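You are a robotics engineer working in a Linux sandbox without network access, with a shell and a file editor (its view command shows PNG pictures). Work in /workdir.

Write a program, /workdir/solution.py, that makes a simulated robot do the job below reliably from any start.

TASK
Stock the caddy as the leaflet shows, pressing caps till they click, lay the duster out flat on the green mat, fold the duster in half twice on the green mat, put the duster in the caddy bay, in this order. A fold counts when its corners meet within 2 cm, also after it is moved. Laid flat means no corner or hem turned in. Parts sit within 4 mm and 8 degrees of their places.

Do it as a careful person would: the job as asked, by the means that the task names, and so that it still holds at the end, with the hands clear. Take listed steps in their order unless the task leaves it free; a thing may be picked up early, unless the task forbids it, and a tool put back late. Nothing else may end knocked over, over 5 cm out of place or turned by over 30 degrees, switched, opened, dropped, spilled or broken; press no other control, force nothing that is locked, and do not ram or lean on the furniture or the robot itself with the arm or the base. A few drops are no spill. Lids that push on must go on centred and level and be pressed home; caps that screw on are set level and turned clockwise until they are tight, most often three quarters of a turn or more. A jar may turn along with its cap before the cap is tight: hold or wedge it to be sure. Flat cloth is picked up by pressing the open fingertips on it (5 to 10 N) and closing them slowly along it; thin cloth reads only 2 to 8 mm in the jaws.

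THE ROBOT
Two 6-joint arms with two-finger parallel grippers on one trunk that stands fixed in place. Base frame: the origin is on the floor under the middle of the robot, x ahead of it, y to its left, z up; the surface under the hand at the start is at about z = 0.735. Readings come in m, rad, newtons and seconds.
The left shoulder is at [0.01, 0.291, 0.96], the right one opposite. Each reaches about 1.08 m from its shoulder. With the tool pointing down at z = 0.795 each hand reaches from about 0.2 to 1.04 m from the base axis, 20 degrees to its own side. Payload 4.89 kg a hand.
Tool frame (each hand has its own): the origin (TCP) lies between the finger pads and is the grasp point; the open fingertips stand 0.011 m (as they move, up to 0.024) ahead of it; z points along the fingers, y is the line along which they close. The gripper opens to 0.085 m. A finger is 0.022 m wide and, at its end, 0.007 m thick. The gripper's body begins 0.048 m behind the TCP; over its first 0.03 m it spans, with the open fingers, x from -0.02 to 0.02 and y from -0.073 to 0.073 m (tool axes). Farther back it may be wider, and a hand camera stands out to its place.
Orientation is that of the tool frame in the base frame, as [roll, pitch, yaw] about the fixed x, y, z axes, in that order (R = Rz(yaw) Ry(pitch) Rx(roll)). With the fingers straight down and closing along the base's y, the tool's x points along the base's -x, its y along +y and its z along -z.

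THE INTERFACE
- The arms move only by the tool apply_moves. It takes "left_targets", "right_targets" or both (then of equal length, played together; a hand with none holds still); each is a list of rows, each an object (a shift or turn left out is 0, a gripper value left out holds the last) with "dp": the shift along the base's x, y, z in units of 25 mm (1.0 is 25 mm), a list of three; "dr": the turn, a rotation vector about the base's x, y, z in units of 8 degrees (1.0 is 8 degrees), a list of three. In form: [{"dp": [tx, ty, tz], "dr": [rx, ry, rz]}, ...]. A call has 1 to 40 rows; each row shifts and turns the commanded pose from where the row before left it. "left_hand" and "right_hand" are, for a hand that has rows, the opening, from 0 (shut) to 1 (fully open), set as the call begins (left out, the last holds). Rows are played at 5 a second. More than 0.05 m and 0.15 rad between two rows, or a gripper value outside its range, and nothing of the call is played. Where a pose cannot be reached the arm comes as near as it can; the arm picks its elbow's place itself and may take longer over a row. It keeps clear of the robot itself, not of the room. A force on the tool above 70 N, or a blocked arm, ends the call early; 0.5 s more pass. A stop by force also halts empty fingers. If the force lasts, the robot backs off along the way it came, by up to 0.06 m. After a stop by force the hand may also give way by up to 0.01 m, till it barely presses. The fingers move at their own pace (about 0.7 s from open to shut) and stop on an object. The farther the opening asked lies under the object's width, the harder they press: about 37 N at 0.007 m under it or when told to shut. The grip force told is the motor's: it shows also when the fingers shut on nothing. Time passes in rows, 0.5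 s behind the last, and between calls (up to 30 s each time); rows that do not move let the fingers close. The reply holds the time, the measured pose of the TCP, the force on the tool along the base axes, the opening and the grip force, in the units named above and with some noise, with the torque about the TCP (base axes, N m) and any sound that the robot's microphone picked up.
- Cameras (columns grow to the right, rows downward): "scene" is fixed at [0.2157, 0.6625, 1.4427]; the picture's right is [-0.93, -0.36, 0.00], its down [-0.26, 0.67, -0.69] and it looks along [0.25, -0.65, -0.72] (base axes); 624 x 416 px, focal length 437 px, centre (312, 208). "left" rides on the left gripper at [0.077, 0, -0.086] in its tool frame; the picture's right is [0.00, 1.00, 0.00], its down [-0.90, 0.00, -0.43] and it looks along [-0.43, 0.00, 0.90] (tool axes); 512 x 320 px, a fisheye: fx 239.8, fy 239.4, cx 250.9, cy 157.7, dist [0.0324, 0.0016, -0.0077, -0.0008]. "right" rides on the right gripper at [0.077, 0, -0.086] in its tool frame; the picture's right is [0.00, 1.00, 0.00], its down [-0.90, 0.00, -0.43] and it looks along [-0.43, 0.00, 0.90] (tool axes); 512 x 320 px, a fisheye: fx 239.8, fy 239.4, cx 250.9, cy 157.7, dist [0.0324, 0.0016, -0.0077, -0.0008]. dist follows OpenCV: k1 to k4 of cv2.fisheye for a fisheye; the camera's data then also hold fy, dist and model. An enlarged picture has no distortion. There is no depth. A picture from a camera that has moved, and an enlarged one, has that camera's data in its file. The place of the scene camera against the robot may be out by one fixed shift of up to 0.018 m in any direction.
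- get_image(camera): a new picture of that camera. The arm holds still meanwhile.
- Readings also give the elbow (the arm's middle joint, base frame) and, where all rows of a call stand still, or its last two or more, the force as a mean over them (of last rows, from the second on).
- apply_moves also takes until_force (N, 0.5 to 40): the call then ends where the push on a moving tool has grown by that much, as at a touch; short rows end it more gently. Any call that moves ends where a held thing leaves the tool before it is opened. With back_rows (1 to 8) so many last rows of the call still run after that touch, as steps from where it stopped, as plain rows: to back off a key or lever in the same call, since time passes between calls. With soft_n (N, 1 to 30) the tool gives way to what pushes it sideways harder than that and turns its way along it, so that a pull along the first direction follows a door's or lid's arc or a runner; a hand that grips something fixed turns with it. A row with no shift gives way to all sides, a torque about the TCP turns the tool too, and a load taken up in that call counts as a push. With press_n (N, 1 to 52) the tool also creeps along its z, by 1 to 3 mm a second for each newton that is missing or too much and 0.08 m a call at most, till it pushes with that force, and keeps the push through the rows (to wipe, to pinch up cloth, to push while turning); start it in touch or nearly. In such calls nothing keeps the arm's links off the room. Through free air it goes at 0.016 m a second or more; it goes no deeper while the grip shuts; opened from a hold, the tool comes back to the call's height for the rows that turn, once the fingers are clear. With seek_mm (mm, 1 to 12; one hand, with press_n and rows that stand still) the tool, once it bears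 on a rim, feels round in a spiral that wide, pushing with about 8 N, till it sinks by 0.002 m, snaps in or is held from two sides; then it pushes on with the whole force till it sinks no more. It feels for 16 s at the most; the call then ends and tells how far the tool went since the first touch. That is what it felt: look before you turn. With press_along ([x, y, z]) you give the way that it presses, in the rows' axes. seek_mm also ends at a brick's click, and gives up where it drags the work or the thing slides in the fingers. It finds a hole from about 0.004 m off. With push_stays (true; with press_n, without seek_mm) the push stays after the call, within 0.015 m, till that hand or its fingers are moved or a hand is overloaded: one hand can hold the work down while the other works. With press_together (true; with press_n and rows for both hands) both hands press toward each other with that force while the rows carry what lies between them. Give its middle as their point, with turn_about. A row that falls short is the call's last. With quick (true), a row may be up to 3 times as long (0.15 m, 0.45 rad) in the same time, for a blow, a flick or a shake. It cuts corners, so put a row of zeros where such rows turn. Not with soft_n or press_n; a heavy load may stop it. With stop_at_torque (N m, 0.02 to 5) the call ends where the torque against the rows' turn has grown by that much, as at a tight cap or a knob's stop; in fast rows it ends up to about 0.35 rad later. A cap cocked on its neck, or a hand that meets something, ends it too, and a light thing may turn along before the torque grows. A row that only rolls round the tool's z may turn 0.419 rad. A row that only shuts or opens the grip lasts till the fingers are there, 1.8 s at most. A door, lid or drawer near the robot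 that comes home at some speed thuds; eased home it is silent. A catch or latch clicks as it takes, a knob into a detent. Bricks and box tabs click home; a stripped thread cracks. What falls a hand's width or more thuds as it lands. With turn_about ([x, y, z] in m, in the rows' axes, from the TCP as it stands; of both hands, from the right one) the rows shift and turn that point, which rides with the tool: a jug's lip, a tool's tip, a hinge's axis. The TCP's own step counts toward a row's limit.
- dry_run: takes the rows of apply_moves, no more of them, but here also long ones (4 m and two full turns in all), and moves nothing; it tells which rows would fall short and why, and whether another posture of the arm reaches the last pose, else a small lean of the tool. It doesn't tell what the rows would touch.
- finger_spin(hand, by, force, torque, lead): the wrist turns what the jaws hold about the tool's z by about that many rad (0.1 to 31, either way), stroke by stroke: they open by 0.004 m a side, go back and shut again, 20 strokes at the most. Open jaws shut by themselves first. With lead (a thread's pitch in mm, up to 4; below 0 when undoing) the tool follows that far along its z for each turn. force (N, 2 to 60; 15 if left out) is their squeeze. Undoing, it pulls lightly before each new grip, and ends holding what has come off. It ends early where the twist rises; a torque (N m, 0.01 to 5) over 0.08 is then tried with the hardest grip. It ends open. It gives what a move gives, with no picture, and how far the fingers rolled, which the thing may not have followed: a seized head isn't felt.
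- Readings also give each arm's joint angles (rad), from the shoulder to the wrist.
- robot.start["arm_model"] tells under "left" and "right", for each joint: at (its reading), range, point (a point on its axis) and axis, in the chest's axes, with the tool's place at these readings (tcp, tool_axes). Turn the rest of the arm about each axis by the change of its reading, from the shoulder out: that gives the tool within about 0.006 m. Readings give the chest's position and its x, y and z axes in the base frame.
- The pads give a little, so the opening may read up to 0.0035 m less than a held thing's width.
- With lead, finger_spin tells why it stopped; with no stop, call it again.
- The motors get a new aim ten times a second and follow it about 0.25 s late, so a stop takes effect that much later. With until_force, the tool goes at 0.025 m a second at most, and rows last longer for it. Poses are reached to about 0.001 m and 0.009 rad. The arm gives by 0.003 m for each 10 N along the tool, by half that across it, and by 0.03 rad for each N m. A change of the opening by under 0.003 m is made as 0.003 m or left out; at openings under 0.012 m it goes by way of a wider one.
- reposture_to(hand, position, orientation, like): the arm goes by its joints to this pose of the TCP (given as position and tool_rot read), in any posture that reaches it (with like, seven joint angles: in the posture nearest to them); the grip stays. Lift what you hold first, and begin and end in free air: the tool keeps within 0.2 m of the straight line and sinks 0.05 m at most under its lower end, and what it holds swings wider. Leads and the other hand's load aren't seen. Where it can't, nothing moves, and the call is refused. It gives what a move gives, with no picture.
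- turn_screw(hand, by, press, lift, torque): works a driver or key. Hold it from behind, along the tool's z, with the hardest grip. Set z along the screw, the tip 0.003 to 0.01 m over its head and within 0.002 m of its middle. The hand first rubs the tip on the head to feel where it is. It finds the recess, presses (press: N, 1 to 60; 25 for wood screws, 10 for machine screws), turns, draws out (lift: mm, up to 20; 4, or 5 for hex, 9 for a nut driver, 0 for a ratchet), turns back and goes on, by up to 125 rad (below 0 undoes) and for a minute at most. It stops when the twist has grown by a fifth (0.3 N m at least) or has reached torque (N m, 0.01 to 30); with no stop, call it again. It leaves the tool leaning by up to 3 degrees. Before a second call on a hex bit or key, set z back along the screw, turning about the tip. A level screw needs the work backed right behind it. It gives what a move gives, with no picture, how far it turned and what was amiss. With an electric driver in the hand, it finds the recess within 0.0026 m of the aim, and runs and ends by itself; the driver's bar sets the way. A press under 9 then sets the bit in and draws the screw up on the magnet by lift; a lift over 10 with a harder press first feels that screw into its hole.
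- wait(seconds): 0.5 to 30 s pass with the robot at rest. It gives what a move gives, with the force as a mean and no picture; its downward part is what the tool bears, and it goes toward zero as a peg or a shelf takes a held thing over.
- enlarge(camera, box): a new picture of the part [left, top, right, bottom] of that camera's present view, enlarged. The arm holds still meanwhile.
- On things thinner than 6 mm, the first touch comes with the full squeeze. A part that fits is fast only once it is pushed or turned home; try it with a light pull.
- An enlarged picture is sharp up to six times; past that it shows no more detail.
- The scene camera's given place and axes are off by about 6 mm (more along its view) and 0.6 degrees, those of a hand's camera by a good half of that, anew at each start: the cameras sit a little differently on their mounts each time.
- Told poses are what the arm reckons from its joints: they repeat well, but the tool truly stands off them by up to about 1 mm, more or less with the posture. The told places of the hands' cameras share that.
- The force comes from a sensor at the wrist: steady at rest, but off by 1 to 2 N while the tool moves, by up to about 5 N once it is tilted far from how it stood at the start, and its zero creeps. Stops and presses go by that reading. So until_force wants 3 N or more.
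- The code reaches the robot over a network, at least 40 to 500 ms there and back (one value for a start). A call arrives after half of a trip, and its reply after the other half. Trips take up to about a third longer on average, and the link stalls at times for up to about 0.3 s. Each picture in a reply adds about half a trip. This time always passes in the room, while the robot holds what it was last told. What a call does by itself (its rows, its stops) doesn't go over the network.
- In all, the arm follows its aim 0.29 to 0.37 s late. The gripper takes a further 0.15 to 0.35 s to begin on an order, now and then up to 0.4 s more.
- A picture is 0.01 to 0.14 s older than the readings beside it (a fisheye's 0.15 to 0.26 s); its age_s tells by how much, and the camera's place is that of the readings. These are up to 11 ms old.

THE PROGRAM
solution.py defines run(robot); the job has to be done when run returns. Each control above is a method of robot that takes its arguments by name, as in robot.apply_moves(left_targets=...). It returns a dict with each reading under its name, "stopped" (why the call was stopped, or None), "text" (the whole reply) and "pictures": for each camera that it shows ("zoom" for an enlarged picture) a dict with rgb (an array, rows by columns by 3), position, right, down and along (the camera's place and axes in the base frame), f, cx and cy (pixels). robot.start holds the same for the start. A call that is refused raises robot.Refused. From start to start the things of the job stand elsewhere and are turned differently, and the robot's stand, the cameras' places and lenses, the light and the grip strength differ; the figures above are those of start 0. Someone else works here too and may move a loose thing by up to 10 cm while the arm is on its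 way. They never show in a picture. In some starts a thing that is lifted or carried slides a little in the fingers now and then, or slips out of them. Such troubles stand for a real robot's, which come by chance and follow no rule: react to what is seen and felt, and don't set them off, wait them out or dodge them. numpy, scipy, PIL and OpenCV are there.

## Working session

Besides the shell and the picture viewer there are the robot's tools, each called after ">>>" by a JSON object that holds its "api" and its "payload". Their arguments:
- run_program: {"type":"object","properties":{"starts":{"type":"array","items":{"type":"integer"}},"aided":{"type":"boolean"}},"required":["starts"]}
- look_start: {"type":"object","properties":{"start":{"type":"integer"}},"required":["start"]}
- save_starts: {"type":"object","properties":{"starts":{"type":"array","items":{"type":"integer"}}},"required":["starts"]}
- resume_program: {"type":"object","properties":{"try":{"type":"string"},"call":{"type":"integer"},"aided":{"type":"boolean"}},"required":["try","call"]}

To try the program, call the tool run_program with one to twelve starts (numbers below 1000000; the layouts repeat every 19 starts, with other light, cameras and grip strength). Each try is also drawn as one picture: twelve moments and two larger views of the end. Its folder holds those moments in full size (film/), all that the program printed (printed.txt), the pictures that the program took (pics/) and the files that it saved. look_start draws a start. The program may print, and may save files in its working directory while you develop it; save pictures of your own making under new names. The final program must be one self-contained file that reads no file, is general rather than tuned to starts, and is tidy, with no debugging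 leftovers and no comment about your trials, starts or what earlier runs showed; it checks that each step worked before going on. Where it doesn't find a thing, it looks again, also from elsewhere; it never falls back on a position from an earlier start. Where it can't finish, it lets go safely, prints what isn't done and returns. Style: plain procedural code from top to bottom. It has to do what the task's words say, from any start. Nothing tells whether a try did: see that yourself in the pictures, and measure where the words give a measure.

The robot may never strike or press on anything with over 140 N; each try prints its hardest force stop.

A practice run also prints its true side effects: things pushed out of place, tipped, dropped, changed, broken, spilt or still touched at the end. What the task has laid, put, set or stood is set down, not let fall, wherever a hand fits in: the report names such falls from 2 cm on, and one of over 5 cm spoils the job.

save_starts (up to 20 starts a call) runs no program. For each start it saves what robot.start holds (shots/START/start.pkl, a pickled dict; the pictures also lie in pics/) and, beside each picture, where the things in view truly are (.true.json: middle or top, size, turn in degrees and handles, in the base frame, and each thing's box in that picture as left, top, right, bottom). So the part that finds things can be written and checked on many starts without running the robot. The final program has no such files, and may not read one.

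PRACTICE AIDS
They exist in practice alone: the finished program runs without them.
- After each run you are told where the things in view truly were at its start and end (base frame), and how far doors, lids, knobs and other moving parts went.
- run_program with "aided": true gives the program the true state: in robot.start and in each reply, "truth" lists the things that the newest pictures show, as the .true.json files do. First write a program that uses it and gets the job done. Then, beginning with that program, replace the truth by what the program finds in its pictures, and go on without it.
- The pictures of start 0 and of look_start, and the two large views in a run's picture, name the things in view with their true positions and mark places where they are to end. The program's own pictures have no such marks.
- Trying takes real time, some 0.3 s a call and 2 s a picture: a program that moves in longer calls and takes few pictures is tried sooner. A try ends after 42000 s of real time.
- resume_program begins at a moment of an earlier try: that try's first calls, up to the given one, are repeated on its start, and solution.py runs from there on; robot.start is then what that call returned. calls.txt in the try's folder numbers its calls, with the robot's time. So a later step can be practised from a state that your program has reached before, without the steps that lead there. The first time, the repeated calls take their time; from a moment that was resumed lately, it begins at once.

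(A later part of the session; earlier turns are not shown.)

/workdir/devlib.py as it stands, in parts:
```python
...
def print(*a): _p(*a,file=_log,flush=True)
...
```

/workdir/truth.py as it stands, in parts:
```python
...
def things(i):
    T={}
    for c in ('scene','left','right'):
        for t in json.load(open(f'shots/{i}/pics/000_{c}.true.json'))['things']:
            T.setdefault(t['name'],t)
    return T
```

View /workdir/v/b.png

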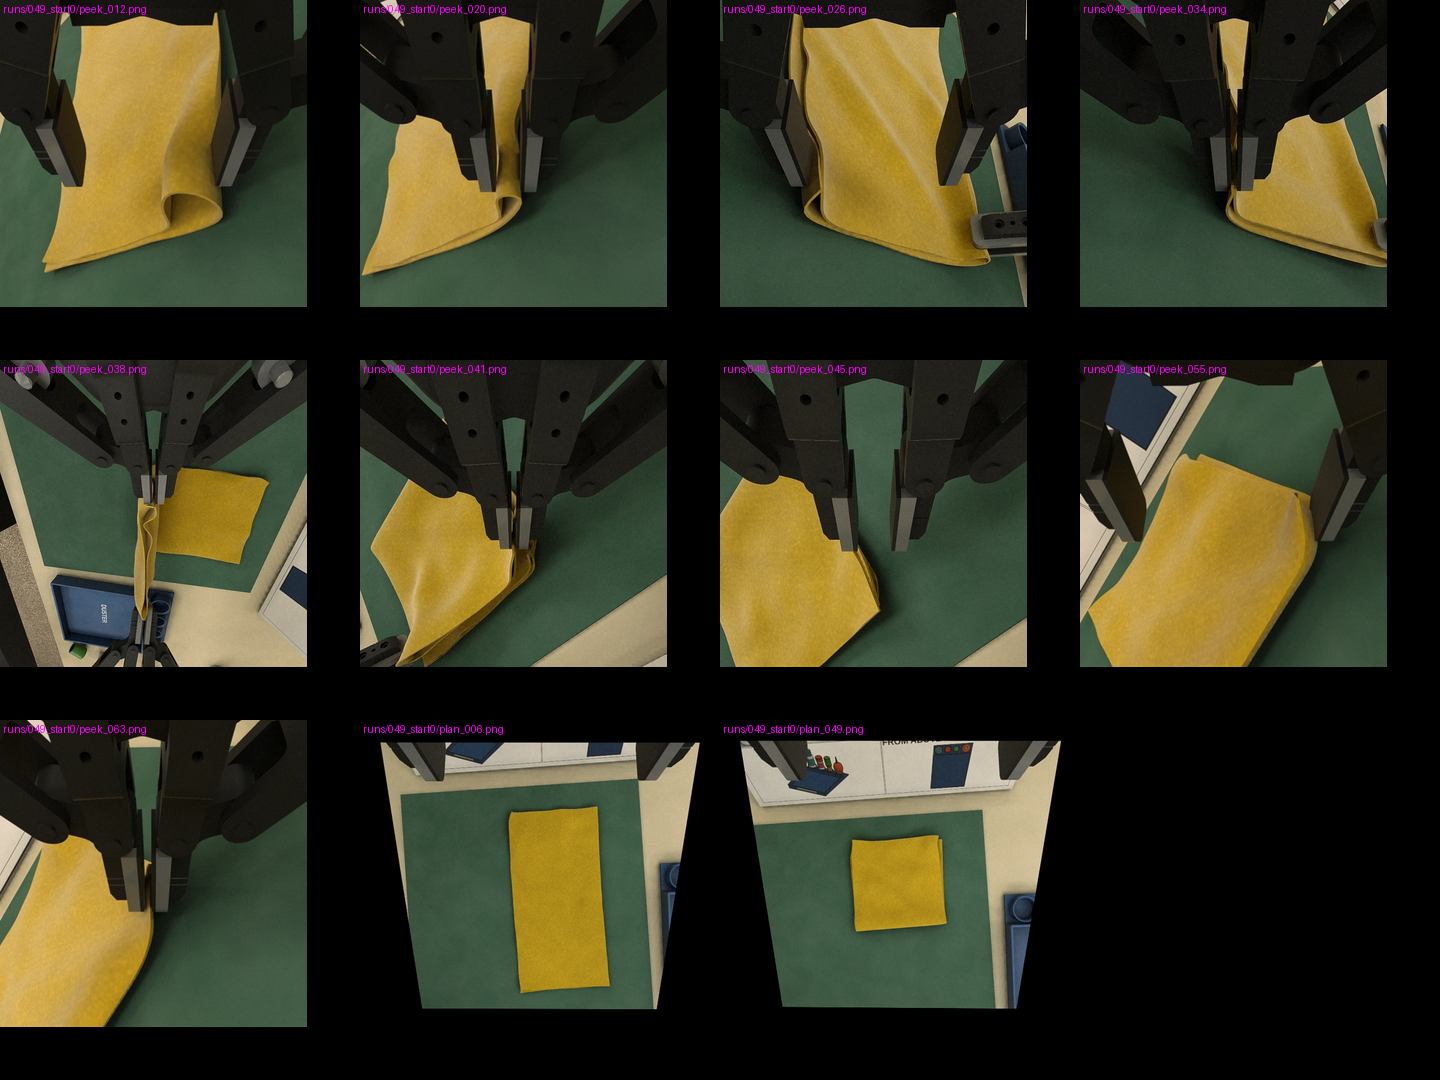

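```bash
cd /workdir && cp src/m_scoop.py src/m_scoop049.py && cat truth.py && python3 - <<'E'
import sys; sys.path.insert(0,'/workdir')
from truth import things
import numpy as np, cv2
tiles=[]
for i in range(19):
    t=things(i); im=np.full((330,450,3),255,np.uint8)
    def P(p): return (int(225-p[1]*280), int(330-(p[0]-0.0)*280))
    for n,d in t.items():
        c=np.array(d.get('centre') or d.get('top')); s=d.get('size'); 
        if s is None or 'yaw' not in d:
            if n=='duster': cv2.circle(im,P(c),25,(0,200,230),2)
            continue
        a=np.radians(d['yaw']); R=np.array([[np.cos(a),-np.sin(a)],[np.sin(a),np.cos(a)]])
        pts=np.array([P(c[:2]+R@[sx*s[0]/2,sy*s[1]/2]) for sx,sy in((1,1),(1,-1),(-1,-1),(-1,1))])
        col={'green mat':(0,150,0),'cleaning caddy':(200,0,0),'caddy bay':(255,100,0),'duster':(0,200,230),'leaflet':(100,100,100)}.get(n,(0,0,255) if any(k in n for k in('cap','bottle','swab','brush','blower')) else (0,0,0))
        cv2.polylines(im,[pts],True,col,1)
    for y in(0.42,-0.42): cv2.circle(im,P([0.06,y]),4,(0,0,0),-1)
    cv2.circle(im,P([0.06,-.42]),int(.925*280),(200,200,200),1)
    cv2.putText(im,str(i),(5,20),0,0.6,(0,0,0),2); cv2.rectangle(im,(0,0),(449,329),(0,0,0)); tiles.append(im)
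    m=t['green mat']; b=t['caddy bay']; du=t['duster']; a=np.radians((m['yaw']+45)%90-45); R=np.array([[np.cos(a),-np.sin(a)],[np.sin(a),np.cos(a)]]); rel=lambda p:((np.array(p[:2])-m['top'][:2])@R).round(2)
    print(i,'mat',m['top'][:2],round(np.degrees(a)),'bay',rel(b['top']),'sockets',round((b['yaw']+90+180)%360-180),'heap',rel(du['centre']),'radio',rel(t['radio housing']['centre']) if 'radio housing' in t else None)
tiles.append(tiles[0]*0)
cv2.imwrite('v/b.png',np.vstack([np.hstack(tiles[k:k+4]) for k in range(0,20,4)]))
E
```

```text
import json,glob,pickle
def things(i):
    T={}
    for c in ('scene','left','right'):
        for t in json.load(open(f'shots/{i}/pics/000_{c}.true.json'))['things']:
            T.setdefault(t['name'],t)
    return T
0 mat [0.458, 0.171] 4 bay [-0.09 -0.32] sockets 2 heap [ 0.21 -0.36] radio [ 0.05 -0.75]
1 mat [0.624, 0.196] 3 bay [-0.1  -0.33] sockets 3 heap [ 0.19 -0.33] radio [ 0.05 -0.75]
2 mat [0.515, 0.222] 5 bay [-0.05 -0.27] sockets -130 heap [ 0.19 -0.33] radio [ 0.06 -0.75]
3 mat [0.505, 0.19] 6 bay [-0.06 -0.29] sockets 82 heap [ 0.19 -0.33] radio [ 0.06 -0.75]
4 mat [0.465, 0.179] 1 bay [-0.03 -0.24] sockets 105 heap [ 0.2  -0.38] radio [ 0.05 -0.75]
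5 mat [0.609, 0.227] -4 bay [-0.12 -0.26] sockets -94 heap [ 0.19 -0.33] radio [ 0.05 -0.75]
6 mat [0.484, 0.338] 6 bay [-0.07 -0.34] sockets 91 heap [ 0.19 -0.33] radio [ 0.06 -0.75]
7 mat [0.455, 0.22] -1 bay [-0.08 -0.21] sockets -49 heap [ 0.22 -0.35] radio [ 0.05 -0.75]
8 mat [0.502, 0.304] 0 bay [-0.08 -0.25] sockets 77 heap [ 0.19 -0.33] radio [ 0.05 -0.75]
9 mat [0.544, 0.23] 4 bay [-0.05 -0.24] sockets 112 heap [ 0.22 -0.36] radio [ 0.06 -0.75]
10 mat [0.593, 0.134] -1 bay [-0.03 -0.24] sockets -83 heap [ 0.19 -0.33] radio [ 0.06 -0.75]
11 mat [0.537, 0.274] -3 bay [-0.1  -0.21] sockets -16 heap [ 0.17 -0.35] radio [ 0.05 -0.75]
12 mat [0.587, 0.231] -1 bay [-0.09 -0.26] sockets -43 heap [ 0.21 -0.34] radio [ 0.06 -0.75]
13 mat [0.612, 0.288] 6 bay [-0.1  -0.24] sockets -82 heap [ 0.19 -0.33] radio [ 0.05 -0.75]
14 mat [0.603, 0.316] 2 bay [-0.07 -0.27] sockets 109 heap [ 0.18 -0.35] radio [ 0.05 -0.75]
15 mat [0.58, 0.242] 6 bay [-0.03 -0.29] sockets 155 heap [ 0.22 -0.34] radio [ 0.06 -0.75]
16 mat [0.533, 0.199] -5 bay [-0.09 -0.24] sockets -41 heap [ 0.19 -0.36] radio [ 0.05 -0.75]
17 mat [0.486, 0.192] 0 bay [-0.06 -0.21] sockets 178 heap [ 0.21 -0.38] radio [ 0.06 -0.75]
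18 mat [0.653, 0.189] -3 bay [-0.09 -0.33] sockets -3 heap [ 0.19 -0.37] radio [ 0.06 -0.75]
```

View /workdir/v/b.png

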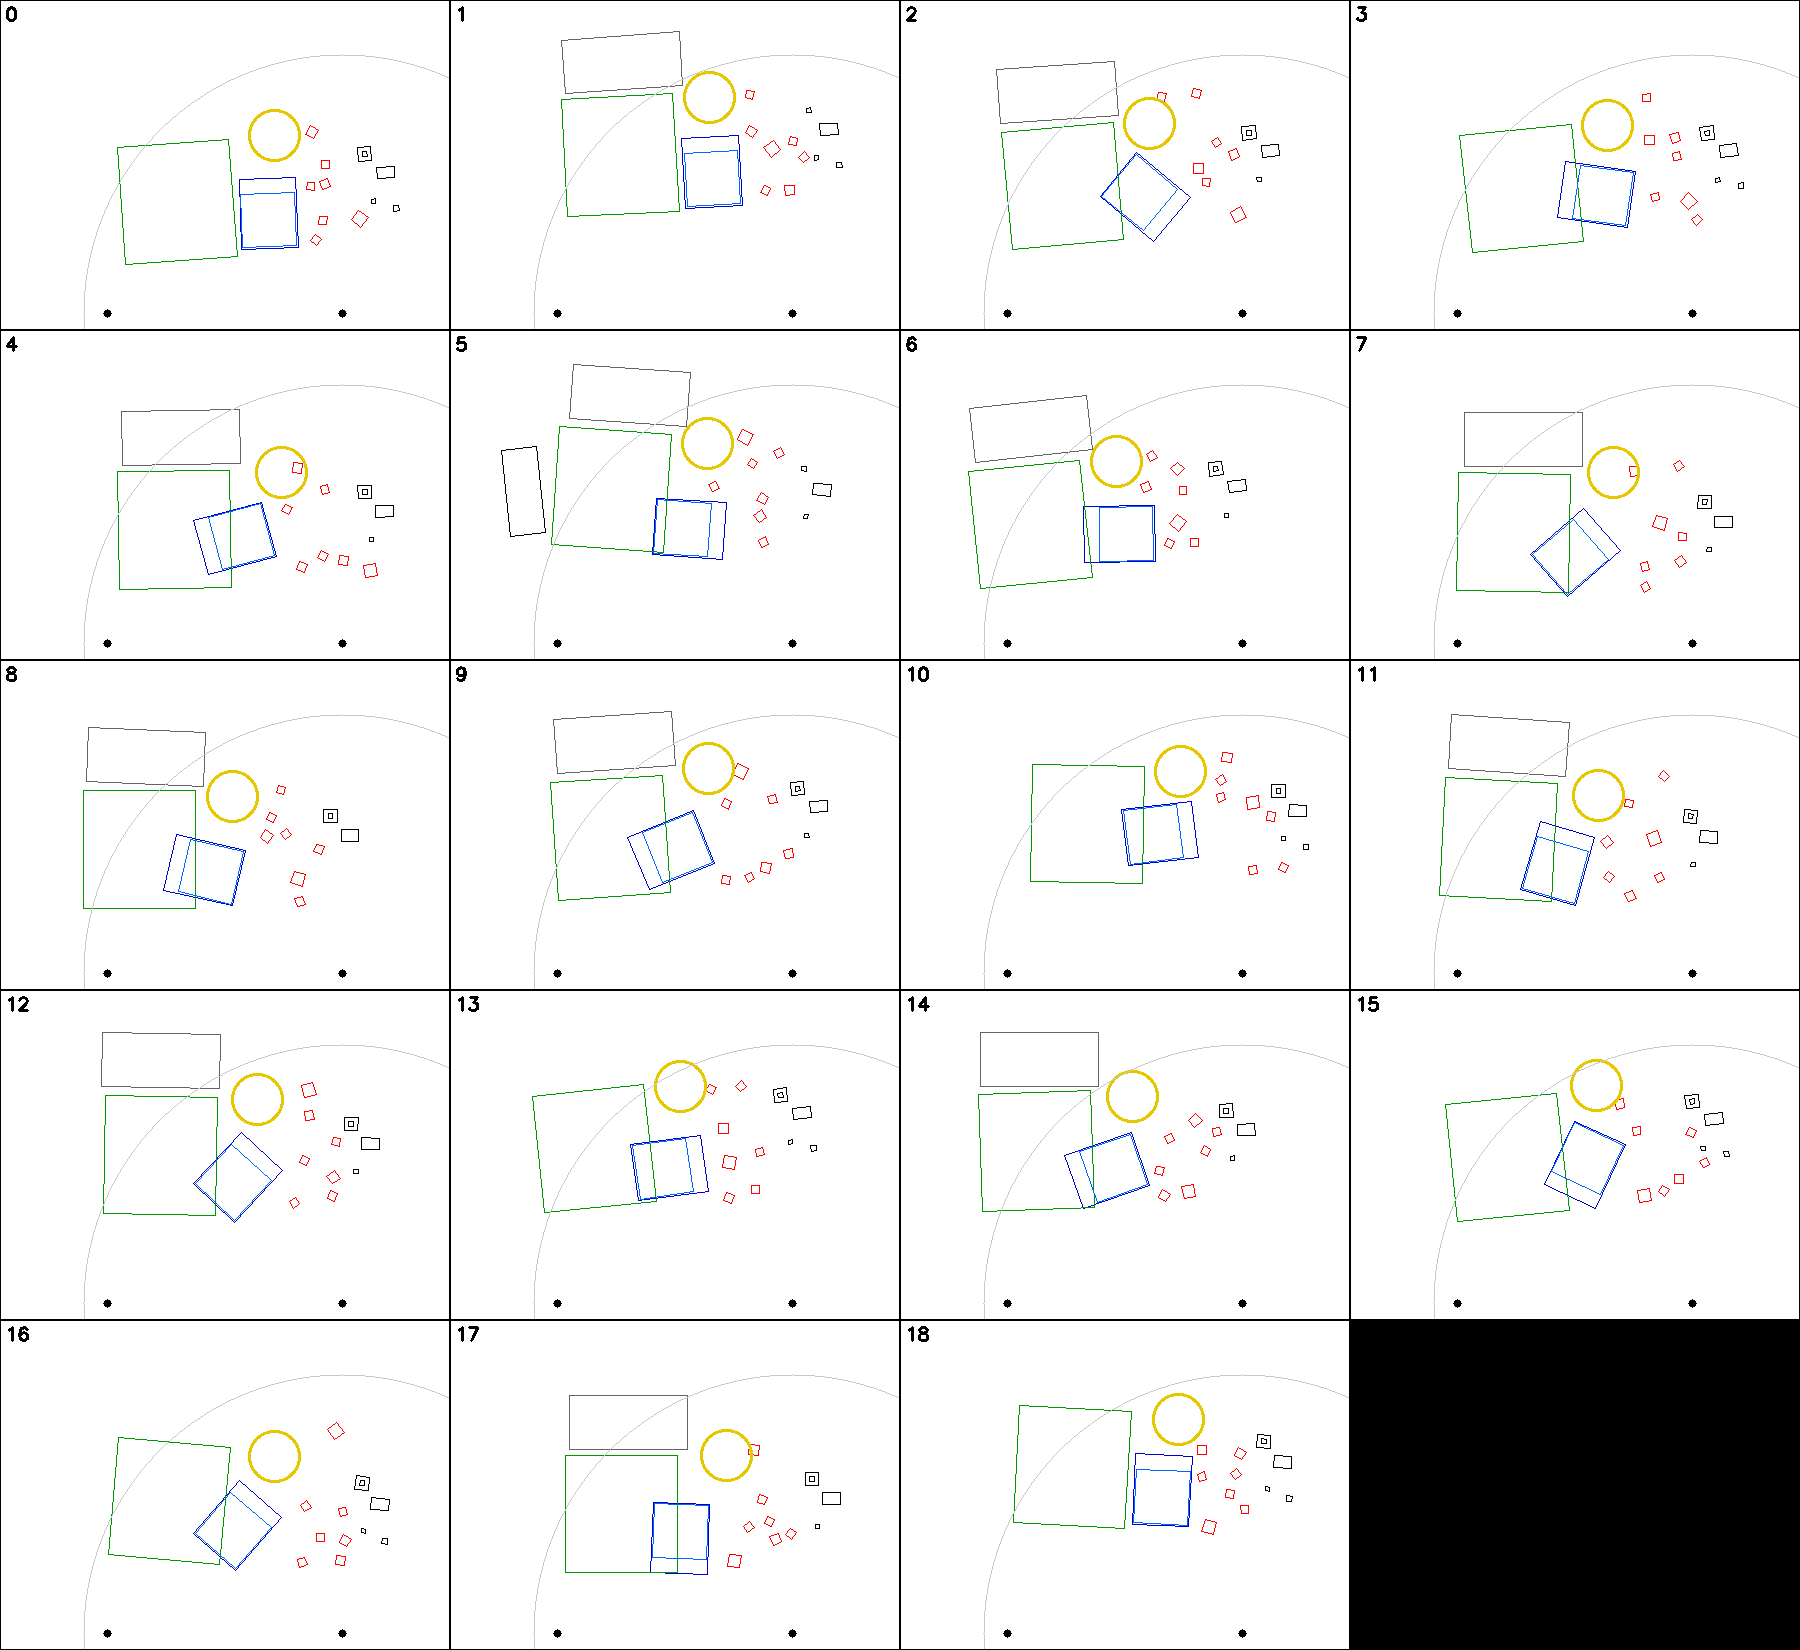

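```bash
cd /workdir && cat src/p2_parts.py
```

```text
# ---------------------------------------------------------------- shapes of the rigid things

def turned(*pieces):
    """A round thing as convex pieces, each given by its paint and its (height, radius) steps in mm."""
    circle = np.array([heading(k * np.pi / 12) for k in range(24)])
    return [(name, np.vstack([r * circle + z * UP for z, r in steps]) / 1000) for name, *steps in pieces]


def block(xs, ys, zs):
    return np.array([[x, y, z] for x in xs for y in ys for z in zs]) / 1000


# lead: how far it slides into its place. grip and waist: where to hold it standing and lying.
PARTS = {
    "bottle": dict(socket=0, lead=0.014, grip=0.058, waist=0.040, width=0.034, shape=turned(
        (None, (0, 17), (22, 17)), ("teal", (22, 17), (60, 17)), (None, (60, 17), (68, 17), (72.5, 13)),
        ("black", (72.5, 6.5), (82, 6.3), (88, 5)))),
    "bottle cap": dict(socket=0, lead=0.016, onto="bottle", seat=0.0725, grip=0.028, waist=0.0125, width=0.027, shape=turned(
        ("teal", (0, 13.3), (21.5, 13.3), (25, 11.5)))),
    "tube": dict(socket=1, lead=0.014, grip=0.055, waist=0.033, width=0.028, shape=turned(
        (None, (0, 14), (23, 14)), ("red", (23, 14), (50, 14)), (None, (50, 14), (57, 14)),
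        (None, (57, 11.5), (64, 11.5), (70, 9)))),
    "tube cap": dict(socket=1, lead=0.013, onto="tube", seat=0.057, grip=0.027, waist=0.010, width=0.031, shape=turned(
        ("red", (0, 15.4), (18.5, 15.4), (20, 14.5)))),
    "brush": dict(socket=2, lead=0.014, grip=0.071, waist=0.024, width=0.021, shape=turned(
        ("brown", (0, 11), (39, 11)), ("brown", (39, 11), (42, 14), (45, 14)), (None, (45, 10.3), (56.5, 10.3)),
        ("black", (56.5, 10.2), (70, 10.2), (79, 9.3)))),
    "brush cap": dict(socket=2, lead=0.035, onto="brush", seat=0.045, grip=0.036, waist=0.020, width=0.028, shape=turned(
        ("green", (0, 14), (37.5, 14), (40, 12.5)))),
    "blower": dict(socket=3, lead=0.014, grip=0.061, waist=0.046, width=0.042, shape=turned(
        ("orange", (0, 13.3), (18, 13.3)),
        ("orange", (18, 13.3), (27, 18.5), (37, 21), (46, 21.5), (56, 19.8), (66, 15), (72.5, 4.5)),
        ("black", (72.5, 4.3), (104, 2)))),
}

# The caddy's own axes start under the middle of the bay, with x toward the sockets.
SOCKETS = np.array([[125.7, 74.0, 6.0], [125.7, 26.0, 6.0], [125.7, -18.2, 6.0], [125.7, -68.3, 6.0]]) / 1000
CADDY = [("blue", block((-101, 101), (-101, 101), (0, 24.8))), ("blue", block((101, 150), (-101, 101), (0, 5))),
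         *[("blue", turned((None, (0, radius), (14, radius)))[0][1] + socket)
           for socket, radius in zip(SOCKETS, (21, 18, 15, 17.5))]]

# Ways in which a fit may shift and turn a thing.
SHIFT_X, SHIFT_Y, SHIFT_Z, TURN_X, TURN_Y, TURN_Z = np.eye(6)


# ---------------------------------------------------------------- fitting shapes to pictures

def thing(shape, place, axes):
    return {"shape": shape, "place": np.array(place, float), "axes": axes}


def nudged(item, change):
    return thing(item["shape"], item["place"] + change[:3], Rotation.from_rotvec(change[3:]).as_matrix() @ item["axes"])


def point_of(item, own):
    return item["place"] + own @ item["axes"].T


def paints_of(item):
    return sorted({name for name, _ in item["shape"] if name})


def mask_of(view, name):
    """Where the picture shows that paint; the lettering on the labels is filled in."""
    if name not in view:
        view[name] = paint(view["colour"], name)
        if name in ("teal", "red"):
            across = 1 + 2 * round(0.0012 * len(view[name]) / view["size"])
            brush = cv2.getStructuringElement(cv2.MORPH_ELLIPSE, (across, across))
            view[name] = cv2.morphologyEx(view[name].astype(np.uint8), cv2.MORPH_CLOSE, brush) > 0
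    return view[name]


def beyond(view, item, name, pixels):
    """How far, in mm, each pixel lies outside what the thing would show of that paint."""
    eye = (view["origin"] - item["place"]) @ item["axes"][:, 2]
    outside = np.full(len(pixels), 1e3)
    for own_name, points in sorted(item["shape"], key=lambda piece: -abs(piece[1][:, 2].mean() - eye)):
        sides = ConvexHull(project(view, point_of(item, points))).equations
        off = (pixels @ sides[:, :2].T + sides[:, 2]).max(1)
        outside = np.minimum(outside, off) if own_name == name else np.maximum(outside, -off)
    depth = (point_of(item, item["shape"][-1][1].mean(0) / 2) - view["origin"]) @ view["axes"][:, 2]
    return outside * 1000 * depth / view["f"]


def borders(view, item, within):
    """For each of the thing's paints, the pixels on that paint's border close to where it is expected."""
    found = []
    for name in paints_of(item):
        mask = mask_of(view, name)
        border = ndimage.binary_dilation(mask) & ~ndimage.binary_erosion(mask, border_value=1)
        pixels = np.argwhere(border)[:, ::-1].astype(float)
        pixels = pixels[np.abs(beyond(view, item, name, pixels)) < within]
        found.append((name, pixels[::1 + len(pixels) // 300]))
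    return found


def fit(views, item, freedoms, reach=8.0):
    """Move the thing, in the ways that it is free to, until its outlines lie on those in the pictures."""
    ways = np.array(freedoms) * [1e-3, 1e-3, 1e-3, 0.02, 0.02, 0.02]
    for within in (reach, reach / 2.5, reach / 6):
        seen = [(view, *border) for view in views for border in borders(view, item, within)]

        def misses(amounts):
            moved = nudged(item, amounts @ ways)
            return np.concatenate([0.05 * amounts, *(beyond(view, moved, name, pixels) for view, name, pixels in seen)])

        best = least_squares(misses, np.zeros(len(ways)), loss="cauchy", f_scale=within / 4, max_nfev=12)
        item = nudged(item, best.x @ ways)
    return item


def pixels_round(view, item):
    corners = project(view, point_of(item, np.vstack([points for _, points in item["shape"]])))
    low, high = corners.min(0), corners.max(0)
    return np.stack(np.meshgrid(*np.linspace(1.2 * low - 0.2 * high, 1.2 * high - 0.2 * low, 48).T), -1).reshape(-1, 2)


def likeness(views, item):
    """From 0 to 1, how well the pictures show the thing at that place."""
    common = either = 0
    for view in views:
        pixels = pixels_round(view, item)
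        for name in paints_of(item):
            painted = sample(mask_of(view, name).astype(np.uint8), pixels[None])[0] > 0
            off = beyond(view, item, name, pixels)
            common += (painted & (off < 0)).sum()
            either += ((off < 0) | (painted & (off < 5))).sum()
    return common / max(either, 1)


def floor_at(point):
    """The height of the table, or of the bay's floor if the point is over it."""
    caddy = bot["caddy"]
    own = (point - caddy["place"]) @ caddy["axes"]
    return caddy["place"][2] + 0.006 if np.abs(own[:2]).max() < 0.096 else TABLE


def lying_axes(way):
    return np.array([-UP, heading(way + np.pi / 2), heading(way)]).T


def lies(item):
    return abs(item["axes"][2, 2]) < 0.7


def middle_of(item):
    return point_of(item, item["shape"][-1][1][:, 2].max() / 2 * UP)


def refit(views, item, reach=8.0):
    """The part fitted anew where it rests, with its likeness."""
    item = fit(views, item, [SHIFT_X, SHIFT_Y, TURN_Z] if lies(item) else [SHIFT_X, SHIFT_Y], reach)
    return dict(item, likeness=likeness(views, item))


def centred_on(view, item, name, pixel):
    """The thing slid along the table until what it shows of that paint is centred on the pixel."""
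    pixels = pixels_round(view, item)
    shown = pixels[beyond(view, item, name, pixels) < 0.5]
    if len(shown) == 0:
        return item
    z = middle_of(item)[2]
    return dict(item, place=item["place"] + on_level(view, pixel, z) - on_level(view, shown.mean(0), z))


def sightings(views, name):
    """Every patch of the part's paint in the first view, taken as that part standing and as that part lying."""
    view, shape = views[0], PARTS[name]["shape"]
    main = next(paint_name for paint_name, _ in shape if paint_name)
    height, radius = shape[-1][1][:, 2].max(), max(points[:, 0].max() for _, points in shape)
    labels, count = ndimage.label(ndimage.binary_closing(mask_of(view, main), iterations=3))
    found = []
    for k in range(1, count + 1):
        pixels = np.argwhere(labels == k)[:, ::-1]
        spot = on_level(view, pixels.mean(0), TABLE + height / 2)
        if not 0.6e-4 < len(pixels) * (length(spot - view["origin"]) / view["f"]) ** 2 < 35e-4:
            continue
        foot = at_height(spot, floor_at(spot))
        guesses = [thing(shape, foot + radius * UP - height / 2 * heading(way), lying_axes(way))
                   for way in np.arange(12) * np.pi / 6]
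        upright, *fallen = [centred_on(view, item, main, pixels.mean(0)) for item in [thing(shape, foot, np.eye(3)), *guesses]]
        found += [refit(views, upright), refit(views, max(fallen, key=lambda item: likeness(views, item)))]
    return found


# ---------------------------------------------------------------- finding the caddy and the parts

def locate_caddy(hand):
    """Look for the caddy from high up; its lettering tells which end is the bay."""
    for x, y in ((0.48, -0.05), (0.50, -0.25), (0.50, 0.15), (0.65, -0.10)):
        spot = np.array([x, y, TABLE])
        colour, places = plan_view(look_from(hand, spot, 0.55, 0.0, 0.15, field=1.5), spot, 0.33, TABLE + 0.015, 0.003)
        blue = largest(ndimage.binary_opening(paint(colour, "blue"), iterations=2))
        if blue.sum() < 1000:
            continue
        spot = places[blue].mean(0)
        view = look_from(hand, spot, 0.48, easy_yaw(hand, spot), 0.1)
        colour, places = plan_view(view, spot, 0.22, TABLE + 0.02, 0.002)
        blue = largest(ndimage.binary_opening(paint(colour, "blue"), iterations=2))
        if blue.sum() < 5000:
            continue
        centre, sides, angle = cv2.minAreaRect((places[blue][:, :2] * 1000).astype(np.float32))
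        way = np.radians(angle) + (np.pi / 2 if sides[1] > sides[0] else 0.0)
        ends = [thing(CADDY, at_height(np.array(centre) / 1000, TABLE + 0.001) - 0.0245 * heading(w), spin(w))
                for w in (way, way + np.pi)]
        letters = np.array([[[u, v, 0.006] for u in np.arange(-0.01, 0.01, 0.001) for v in np.arange(-0.03, 0.03, 0.001)]])
        caddy = min(ends, key=lambda end: sample(mask_of(view, "blue").astype(np.uint8),
                                                 project(view, point_of(end, letters))).sum())
        caddy = fit([view], caddy, [SHIFT_X, SHIFT_Y, TURN_Z], 16.0)
        log("caddy", caddy["place"].round(4), likeness([view], caddy))
        if likeness([view], caddy) > 0.75:
            bot["caddy"] = caddy
            return view
    raise RuntimeError("the caddy is not to be seen")


def calibrate(hand):
    """Find the camera's colour cast, and how it sits on the hand, from several looks at the caddy."""
    views = [locate_caddy(hand)]
    blue = np.median(views[0]["colour"][mask_of(views[0], "blue")], axis=0)
    bot["balance"][hand] = (np.array([0.737, 1.0, 1.328]) * blue[1] / blue).astype(np.float32)
    caddy = bot["caddy"]
    for swing, aside in ((-1.4, 0.06), (-0.4, -0.07), (0.4, 0.07), (1.4, -0.06)):
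        yaw = easy_yaw(hand, caddy["place"]) + swing
        spot = point_of(caddy, np.array([0.025, 0.0, 0.0])) + aside * heading(yaw + np.pi / 2) - 0.03 * heading(yaw)
        views.append(look_from(hand, spot, 0.30, yaw, 0.25, field=1.5))
    spread = np.array([0.003] * 3 + [0.006] * 3 + [0.02, 0.02, 0.0, 0.008, 0.008, 0.2])
    change = np.zeros(12)
    for within in (14.0, 5.0, 2.0):
        seen = [borders(corrected(view, change[:6]), nudged(caddy, change[6:]), within)[0][1] for view in views]

        def misses(amounts):
            moved = nudged(caddy, (amounts * spread)[6:])
            return np.concatenate([0.3 * amounts, *(beyond(corrected(view, (amounts * spread)[:6]), moved, "blue", pixels)
                                                    for view, pixels in zip(views, seen))])

        best = least_squares(misses, change / np.maximum(spread, 1e-9), loss="cauchy", f_scale=within / 4, max_nfev=15)
        change = best.x * spread
    log("calibrated", hand, (change * 1000).round(1), np.median(np.abs(best.fun)).round(2))
    bot["mount"][hand], bot["caddy"] = change[:6], nudged(caddy, change[6:])


def track_caddy():
    """Look at the caddy and fit it anew; False if the picture's blue does not keep to its outline."""
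    view = look("right", bot["caddy"]["place"], 0.40)
    caddy = fit([view], bot["caddy"], [SHIFT_X, SHIFT_Y, TURN_Z], 10.0)
    pixels = np.argwhere(largest(mask_of(view, "blue")))[::17, ::-1].astype(float)
    if len(pixels) < 200:
        return False
    off = beyond(view, caddy, "blue", pixels)
    log("track", ((caddy["place"] - bot["caddy"]["place"]) * 1000).round(1), (off > 2).mean().round(3), (np.abs(off) < 2).mean().round(3))
    if (off > 2).mean() > 0.015 or (np.abs(off) < 2).mean() < 0.01:
        return False
    bot["caddy"] = caddy
    return True


def socket_point(name, height=0.0):
    return point_of(bot["caddy"], SOCKETS[PARTS[name]["socket"]] + height * UP)


def inspect(name, spot):
    """Look at a spot from aslant and from above; the part if it is there, and the view from above."""
    yaw = easy_yaw("right", spot)
    views = [look_from("right", spot, 0.30, yaw, 0.5, field=0.5), look_from("right", spot, 0.33, yaw)]
    rivals = [other for other in PARTS if PARTS[other]["socket"] == PARTS[name]["socket"] and other not in bot["stocked"]]
    found = [(item["likeness"] - 0.02 * lies(item), other, item) for other in rivals for item in sightings(views, other)
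             if length((middle_of(item) - spot)[:2]) < 0.035]
    log("inspect", name, [(other, lies(item), round(merit, 2)) for merit, other, item in found])
    merit, other, item = max(found, key=lambda entry: entry[0], default=(0.0, None, None))
    return (item, views[1]) if other == name and merit > 0.5 else None


def find(name, guess=None):
    """Find a loose part: at the guess, then in the pictures at hand, then in new ones from all round."""
    found = guess is not None and inspect(name, guess)
    if found:
        return found
    lookouts = [(0.55, -0.30, 0.3), (0.38, -0.16, 1.2), (0.72, -0.16, 0.6), (0.72, -0.46, 0.0), (0.38, -0.46, -0.9),
                (0.55, -0.30, -1.2), (0.52, 0.05, 0.9), (0.35, -0.30, 2.0), (0.78, -0.30, 0.3), (0.55, -0.62, -0.5),
                (0.52, 0.25, 1.0), (0.55, -0.10, 2.0)]
    views, tried = list(bot["survey"]), []
    for lookout in [None, *lookouts]:
        if lookout:
            views = [look_from("right", np.array([*lookout[:2], 0.76]), 0.50, lookout[2], 0.55, field=0.85)]
            bot["survey"] = bot["survey"][-5:] + views
        seen = [(item["likeness"] * (0.55 if lies(item) and name != "brush cap" else 1.0), middle_of(item))
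                for view in views for item in sightings([view], name)]
        for merit, spot in sorted(seen, key=lambda entry: -entry[0]):
            taken = tried + [socket_point(other, 0.04) for other in bot["stocked"]]
< truncated lines 293-307 >
...m_filter(level, 3) > 0.25
    mat = ndimage.binary_dilation(paint(colour, "mat"), iterations=2)
    seen = ndimage.binary_erosion(brightness > 0, iterations=3)
    busy = (edges | (saturation > 0.45) | paint(colour, "blue") | paint(colour, "black")) & ~mat & seen
    if item:
        whole = dict(item, shape=[("any", points) for _, points in item["shape"]])
        busy &= beyond(view, whole, "any", project(view, places).reshape(-1, 2)).reshape(busy.shape) > 7
    log_picture("clutter", colour * (1 - 0.6 * busy[..., None]))
    return ndimage.gaussian_filter(busy + 0.2 * ~seen, 2.5), places[0, 0]


# The gripper's knuckles, body and camera, in the tool's axes.
HAND = np.vstack([block((-20, 0, 20), range(-70, 71, 14), (-48, -70)), block(range(40, 101, 15), (-22, 0, 22), (-66, -95)),
                  block(range(-40, 41, 20), range(-40, 41, 20), range(-95, -230, -25))])


def crowding(plan, where, opening):
    """How much of the clutter lies under the low parts of a hand at that pose."""
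    busy, corner = plan
    reach = opening * 500
    fingers = block((-11, 0, 11), (-reach - 10, -reach, reach, reach + 10), (20, 0, -20))
    points = where[:3] + np.vstack([fingers, HAND]) @ tool_axes(where).T
    lowness = np.clip((TABLE + 0.13 - points[:, 2]) / 0.1, 0, 1) ** 2 + 0.1 * (points[:, 2] < TABLE + 0.125)
    return lowness @ ndimage.map_coordinates(busy, ((corner - points)[:, :2] / 0.003).T, order=1, cval=0.2)


# ---------------------------------------------------------------- stocking the caddy

def grip_on(name, item, yaw, lean):
    if lies(item):
        return pose(point_of(item, PARTS[name]["waist"] * UP) + 0.015 * UP, yaw, lean)
    return pose(at_height(item["place"], floor_at(item["place"]) + PARTS[name]["grip"]), yaw, lean)


def way_to_grip(name, item, plan, opening):
    """The least crowded yaw that is in reach, with a lean where the upright hand does not get there."""
    easy = easy_yaw("right", item["place"])
    turns = np.arange(-2.2, 2.21, 0.2)
    if lies(item):
        turns = [turn for turn in wrap(bearing(item["axes"][:, 2]) - easy + np.array([0.0, np.pi])) if abs(turn) < 2.7]
    outward = unit(at_height(item["place"] - [0.06, -0.42, 0.0], 0.0)) * (1 if length(item["place"][:2]) > 0.6 else -1)
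    for slant in (0.0, 0.25, 0.45):
        ways = [(easy + turn, slant * np.sign(heading(easy + turn) @ outward)) for turn in turns
                if lies(item) or not slant or abs(heading(easy + turn) @ outward) > 0.7]
        ways.sort(key=lambda way: crowding(plan, grip_on(name, item, *way), opening) + 0.05 * abs(way[0] - easy))
        for way in ways[:6]:
            if reachable(*({"right": shifted(grip_on(name, item, *way), rise * UP)} for rise in (0.14, 0.07, 0.0))):
                return way
    raise RuntimeError(f"the {name} is out of reach")


def grasp(name, item, plan):
    """Close the right hand on the part from above and lift it; returns how it sits in the tool's axes."""
    part = PARTS[name]
    opening = min(OPEN, part["width"] + 0.026)
    yaw, lean = way_to_grip(name, item, plan, opening)
    move({"right": raised(grip_on(name, item, yaw, lean), 0.90)}, jaws={"right": opening})
    stay(["right"], 1)
    item = refit([look("right", middle_of(item), 0.13)], item)
    log("hover", name, round(item["likeness"], 2), "yaw", round(yaw, 1), lean, "crowd", round(crowding(plan, grip_on(name, item, yaw, lean), opening), 2))
    log_error(name, item)
    if item["likeness"] < 0.5:
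        return None
    if lies(item):
        yaw += wrap(bearing(item["axes"][:, 2]) - yaw, np.pi)
    goal = grip_on(name, item, yaw, lean)
    move({"right": raised(goal, goal[2] + (0.9 - goal[2]) * 0.7)}, step=0.02)
    there = not feel({"right": goal}, 5) and refit([look("right", middle_of(item), 0.12)], item)
    log("down", there and (round(there["likeness"], 2), ((there["place"] - item["place"]) * 1000).round(1)))
    if there and there["likeness"] > 0.45 and length(there["place"] - item["place"]) < 0.004:
        set_jaws({"right": part["width"] - 0.008})
        log("gripped", gap("right"), bot["now"]["right_grip_force"])
        if bot["now"]["right_grip_force"] > 4 and gap("right") < part["width"] + 0.004:
            start = here("right")
            axes = tool_axes(start)
            own = thing(item["shape"], (item["place"] - start[:3]) @ axes * [1, 0, 1], axes.T @ item["axes"])
            kept = move({"right": shifted(start, 0.02 * UP)}, {"right": shifted(start, 0.135 * UP)}, step=0.03)
            return own if kept else None
    set_jaws({"right": opening})
    move({"right": raised(here("right"), CLEAR)})
    return None


def in_hand(own, where=None):
    where = here("right") if where is None else where
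    axes = tool_axes(where)
    return thing(own["shape"], where[:3] + axes @ own["place"], axes @ own["axes"])


def check_hold(name, own):
    """Look at what the hand holds; how it sits now, if it has clearly slid or swung between the pads."""
    held, start = in_hand(own), here("right")
    axes = tool_axes(start)
    view = look("right", middle_of(held), 0.12)
    swing = [*np.cross(axes[:, 1], held["place"] - start[:3]) * 20, *axes[:, 1]]
    best, merit = held, likeness([view], held) + 0.04
    for freedoms, doubt in (([-SHIFT_Z], 0.0), ([-SHIFT_Z, swing], 0.08)):
        fitted = fit([view], held, freedoms, 10.0)
        log("hold", round(likeness([view], held), 2), round(likeness([view], fitted), 2), ((middle_of(fitted) - middle_of(held)) @ axes * 1000).round(1), np.degrees(Rotation.from_matrix(fitted["axes"] @ held["axes"].T).as_rotvec() @ axes[:, 1]).round(1), gap("right"))
        if likeness([view], fitted) - doubt > merit:
            best, merit = fitted, likeness([view], fitted)
    log_held(name, held)
    return thing(own["shape"], (best["place"] - start[:3]) @ axes, axes.T @ best["axes"])


def pose_to_set(own, point, yaw):
    """The pose at which the held part stands upright with its foot at the point."""
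    axis = own["axes"][:, 2]
    where = pose([0.0, 0.0, 0.0], yaw, np.arctan2(-axis[0], -axis[2]))
    where[:3] = point - in_hand(own, where)["place"]
    return where


def release(width):
    set_jaws({"right": width + 0.016})
    start = here("right")
    move({"right": shifted(start, 0.05 * UP)}, {"right": raised(start, CLEAR)}, step=0.03)


def clear_spots():
    """Free places, each with a yaw, for turning a part over; the freest first."""
    spots = []
    for centre in np.array([[0.50, -0.25, TABLE], [0.48, 0.12, TABLE]]):
        plan = clutter(look_from("right", centre, 0.58, 0.0, field=1.2), centre)
        for x in np.arange(-0.12, 0.16, 0.03):
            for y in np.arange(-0.15, 0.16, 0.03):
                for yaw in np.arange(-1.5, 2.0, 0.5):
                    spot = centre + [x, y, 0.025]
                    crowd = sum(crowding(plan, pose(spot, yaw, lean), width)
                                for lean, width in ((-0.8, 0.0), (0.0, OPEN), (0.8, 0.04)))
                    spots.append((crowd + 0.1 * length(spot - centre), spot, yaw))
        spots.sort(key=lambda entry: entry[0])
        log("spots", [(round(c, 2), p.round(2), y) for c, p, y in spots[:2]])
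        if spots[0][0] < 0.05:
            break
    return [(spot, yaw) for _, spot, yaw in spots[:40]]


def stand_up(name, own, spots):
    """Set the held part down in a free place, grip it aslant and give it a quarter turn."""
    part = PARTS[name]
    sense = -1 if own["axes"][0, 2] > 0.7 else 1

    def leaning(spot, yaw, lean):
        where = pose([0.0, 0.0, 0.0], yaw, sense * lean * np.pi / 4)
        where[:3] = spot - 0.015 * tool_axes(where)[:, 2]
        return {"right": where}

    for spot, yaw in spots:
        if reachable(leaning(spot + 0.15 * UP, yaw, 0), leaning(spot, yaw, -1), leaning(spot + 0.05 * UP, yaw, 1)):
            break
    else:
        raise RuntimeError(f"there is no room to turn the {name} over")
    if not move({"right": pose(at_height(spot, 0.90), yaw)}, {"right": pose(spot + 0.045 * UP, yaw)}):
        return spot
    feel({"right": pose(at_height(spot, TABLE + 0.02), yaw)}, 4)
    spot = at_height(spot, TABLE + max(0.018, part["width"] / 2 + 0.003))
    log("laid", spot.round(4), force("right"), sense)
    set_jaws({"right": part["width"] + 0.008})
    if not play(route([leaning(spot, yaw, -k / 4) for k in range(1, 5)], turn=0.1), until_force=10):
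        set_jaws({"right": part["width"] - 0.008})
        log("regrip", gap("right"))
        aloft = at_height(spot, TABLE + part["waist"] + 0.025)
        if move(*(leaning(aloft, yaw, k / 2) for k in range(-2, 3)), turn=0.1):
            feel(leaning(at_height(spot, TABLE + 0.008), yaw, 1), 4)
        log("stood", here("right")[2].round(4), force("right"))
    set_jaws({"right": part["width"] + 0.02})
    move({"right": shifted(here("right"), 0.06 * UP - 0.04 * tool_axes(here("right"))[:, 2])},
         {"right": pose(at_height(spot, CLEAR), yaw)}, step=0.03)
    return spot


def open_end_first(item):
    """The lying cap with its axis pointing away from the end that shows the dark bore."""
    middle, easy = middle_of(item), easy_yaw("right", item["place"])
    flipped = thing(item["shape"], 2 * middle - item["place"], spin(np.pi) @ item["axes"])
    best = (0.0, item)
    for facing, other in ((item, flipped), (flipped, item)):
        toward = bearing(facing["axes"][:, 2])
        if best[0] > 0.8 or not reachable({"right": viewpoint(middle, 0.3, easy, 0.6, toward)}):
            continue
        view = look_from("right", middle, 0.3, easy, 0.6, toward, 0.35)
        facing = refit([view], facing)
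        disc = np.array([[[x, y, 0.0] for x in (-0.004, -0.002, 0.0, 0.002) for y in (-0.003, 0.0, 0.003)]])
        end, side = [np.median(sample(view["colour"], project(view, points)).max(-1))
                     for points in (point_of(facing, disc), middle + 0.013 * UP + disc)]
        log("end", round(facing["likeness"], 2), round(end / side, 2))
        best = max(best, (facing["likeness"], facing if end < 0.52 * side else other), key=lambda entry: entry[0])
    return best[1]


def pick_up(name):
    """Get the part into the right hand, upright; returns how it sits there."""
    guess = None
    for _ in range(8):
        item, view = find(name, guess)
        guess = middle_of(item)
        plan = clutter(view, guess, item)
        if lies(item) and "onto" in PARTS[name]:
            item = open_end_first(item)
        spots = clear_spots() if lies(item) else None
        own = grasp(name, item, plan)
        if own and spots:
            guess = stand_up(name, own, spots)
        elif own:
            return own
    raise RuntimeError(f"the {name} can't be picked up")


def row_yaw():
    """A yaw at which the fingers close across the row of sockets."""
    easy = easy_yaw("right", bot["caddy"]["place"])
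    return easy + wrap(bearing(bot["caddy"]["axes"][:, 1]) - easy, np.pi)


def hover_over_socket(name, own):
    """Carry the part over its socket and see where the caddy is now; False if the part is lost on the way."""
    for _ in range(3):
        start = here("right")
        over = pose_to_set(own, at_height(socket_point(name), 0.875), row_yaw())
        if not move({"right": shifted(start, UP * max(0.0, over[2] - start[2]))}, {"right": over}, ease=0.3):
            return False
        stay(["right"], 1)
        if track_caddy():
            return True
        locate_caddy("right")
    raise RuntimeError("the caddy can't be made out")


def put_in(name, own):
    """Set the held part into its socket, or the held cap onto its part."""
    part = PARTS[name]
    seat = part.get("seat", 0.0)
    for aside in ((0.0, 0.0), (0.0, 0.0), (0.003, 0.0), (-0.003, 0.0), (0.0, 0.003), (0.0, -0.003)):
        own = hover_over_socket(name, own) and check_hold(name, own)
        if not own:
            return False
        log_caddy(name)
        goal = pose_to_set(own, socket_point(name, seat) + spin(row_yaw()) @ [*aside, 0.0], row_yaw())
        if not move({"right": shifted(goal, (part["lead"] + 0.012) * UP)}, step=0.03):
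            return False
        feel({"right": shifted(goal, -0.004 * UP)}, 4)
        log("touch", ((here("right") - goal)[:3] * 1000).round(1), force("right"))
        for _ in range(5):
            before = here("right")[2]
            if before - goal[2] < 0.002 or gap("right") < 0.01:
                break
            stay(["right"], 4, press_n=10, soft_n=1, press_along=[0.0, 0.0, -1.0])
            log("ease", ((here("right") - goal)[:3] * 1000).round(1), force("right"))
            if before - here("right")[2] < 0.0003:
                break
        if gap("right") < 0.01:
            return False
        if here("right")[2] - goal[2] < 0.45 * part["lead"]:
            release(part["width"])
            return True
    raise RuntimeError(f"the {name} won't go into its place")


def press_cap(name):
    """Push on the cap's top with the shut fingertips, harder each time, until it clicks."""
    top = pose(socket_point(name, PARTS[name]["seat"] + PARTS[name]["shape"][-1][1][:, 2].max() + 0.024), row_yaw())
    move({"right": shifted(top, 0.05 * UP)}, {"right": shifted(top, 0.014 * UP)}, jaws={"right": 0.006}, step=0.03)
    clicks = bot["clicks"]
    feel({"right": shifted(top, -0.006 * UP)}, 4)
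    for newtons in (25, 35, 45, 52, 52):
        stay(["right"], 5, press_n=newtons)
        log("press", newtons, ((here("right") - top)[:3] * 1000).round(1), force("right"))
        if bot["clicks"] > clicks or here("right")[2] < top[2] - 0.005:
            break
    move({"right": shifted(here("right"), 0.05 * UP)}, step=0.03)


def in_place(name):
    """Look across the row of sockets: does the part stand in its place?"""
    part = PARTS[name]
    easy = easy_yaw("right", bot["caddy"]["place"])
    across = easy + wrap(bearing(bot["caddy"]["axes"][:, 0]) - easy, np.pi)
    go_and_face("right", socket_point(name, 0.04), 0.30, across, 0.5)
    if not track_caddy():
        locate_caddy("right")
        go_and_face("right", socket_point(name, 0.04), 0.30, across, 0.5)
    expected = thing(part["shape"], socket_point(name, part.get("seat", 0.0)), bot["caddy"]["axes"])
    view = look("right", middle_of(expected), 0.14)
    seen = refit([view], expected)
    log("in place?", name, round(seen["likeness"], 2), ((seen["place"] - expected["place"]) * 1000).round(1))
    return seen["likeness"] > 0.5 and length(seen["place"] - expected["place"]) < 0.004


def stock_caddy():
    for name, part in PARTS.items():
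        for _ in range(6):
            own = pick_up(name)
            clicks = bot["clicks"]
            if put_in(name, own) and in_place(name):
                break
        else:
            raise RuntimeError(f"the {name} is not in its place")
        if "onto" in part:
            press_cap(name)
            log("CLICKS", bot["clicks"] - clicks)
        bot["stocked"].append(name)
        log_placed(name)
```

```bash
cd /workdir && cat src/m_move.py; for f in $(grep -l "$(sed -n 5p src/m_move.py | cut -c1-60 | sed 's/[][]/./g')" runs/*/solution.py); do echo $f; done | head; sed -n 290,310p src/p2_parts.py
```

```text
def packet(spot):
    rim = close_view(spot); spread_log(); frame = frame_of(rim)
    k = np.array(TRUTH["duster"]["own_corners"]).mean(0)[:2]; i = int(np.argmin(length(frame - k)))
    return rim, [at_height(frame[(i + j) % 4], MAT_TOP) for j in range(4)]
def pk(hand, size=0.12): log_picture("peek", look(hand, fingertips(here(hand)), size)["rgb"][::-1, ::-1])
def run(robot):
    robot = setup(robot); V = runno() - 40
    try:
        rim, (K, N1, N, M) = packet(mat_point(0, 0))
        if V == 0:
            for goal in (None, np.array([0.393 - 0.07, -0.156 - 0.075, MAT_TOP])):
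                fw, inw = unit(N - N1), unit(N - M)
                move({"left": parked("left")})
                pinch({"right": grip_across(N - 0.005 * fw - 0.010 * inw, fw, 1.3, 0.785)}, 0.034, 1); pk("right")
                g = here("right"); P = fingertips(g); d = unit(N - K)
                if goal is None:
                    move(*({"right": shifted(g, s * d + z * UP)} for s, z in ((0.0, 0.03), (0.07, 0.04), (0.085, 0.002))), step=0.01); log_truth("dragged", "right")
                    slip_off(["right"], bearing(fw))
                    rim, (K, N1, N, M) = packet(mat_point(0.05, -0.05))
                else:
                    stops = [{"right": shifted(g, 0.04 * UP)}]; tail = K.copy(); turn = 0.0; last = d
                    for s in np.arange(1, 31) / 30:
                        p = N + s * (goal - N); way = unit(p - tail); tail = p - 0.14 * way; turn += wrap(bearing(way) - bearing(last)); last = way
                        stops.append({"right": carried(g, P, p + (P - N) + UP * min(0.055, 0.02 + 0.3 * (1 - s)), turn * UP)})
                    move(*stops, step=0.014); log_truth("dragged", "right"); side_shot("peek")
                    set_jaws({"right": 0.02}); move({"right": shifted(here("right"), 0.08 * UP + 0.01 * way)}, step=0.015)
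                    packet(goal + [0.07, 0.07, 0])
        else:
            for rep in range(2):
                fw, inw = unit(N - N1), unit(N - M)
                move({"left": parked("left")})
                a = grip_across(K + 0.02 * inw - 0.025 * fw, fw, 1.3, 0.775)
                move({"right": raised(a, 0.88)}, {"right": a}, jaws={"right": 0.0})
                feel({"right": raised(a, 0.752)}, 3); a = shifted(here("right"), 0.0015 * UP)
                move({"right": a}, {"right": shifted(a, 0.036 * fw)}, step=0.004); pk("right"); log_truth("pushed", None)
                move({"right": a}, {"right": raised(a, 0.80)}, step=0.01)
                rim, (K, N1, N, M) = packet(mat_point(0, 0))
    except Exception:
        log(traceback.format_exc()[-600:])
runs/040_start0/solution.py
runs/041_start0/solution.py
                for view in views for item in sightings([view], name)]
        for merit, spot in sorted(seen, key=lambda entry: -entry[0]):
            taken = tried + [socket_point(other, 0.04) for other in bot["stocked"]]
            if merit < 0.35 or any(length((spot - other)[:2]) < 0.025 for other in taken):
                continue
            tried.append(spot)
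            found = spot[0] > 0.15 and length(spot[:2] - [0.06, -0.42]) < 0.92 and inspect(name, spot)
            if found:
                return found
    raise RuntimeError(f"the {name} is not to be found")


def clutter(view, centre, item=None):
    """A blurred plan of what stands round the centre, leaving out the given part."""
    colour, places = plan_view(view, centre, 0.42, TABLE + 0.01, 0.003)
    _, saturation, brightness = tint(colour)
    level = np.log(brightness + 10)
    edges = ndimage.maximum_filter(level, 3) - ndimage.minimum_filter(level, 3) > 0.25
    mat = ndimage.binary_dilation(paint(colour, "mat"), iterations=2)
    seen = ndimage.binary_erosion(brightness > 0, iterations=3)
    busy = (edges | (saturation > 0.45) | paint(colour, "blue") | paint(colour, "black")) & ~mat & seen
```

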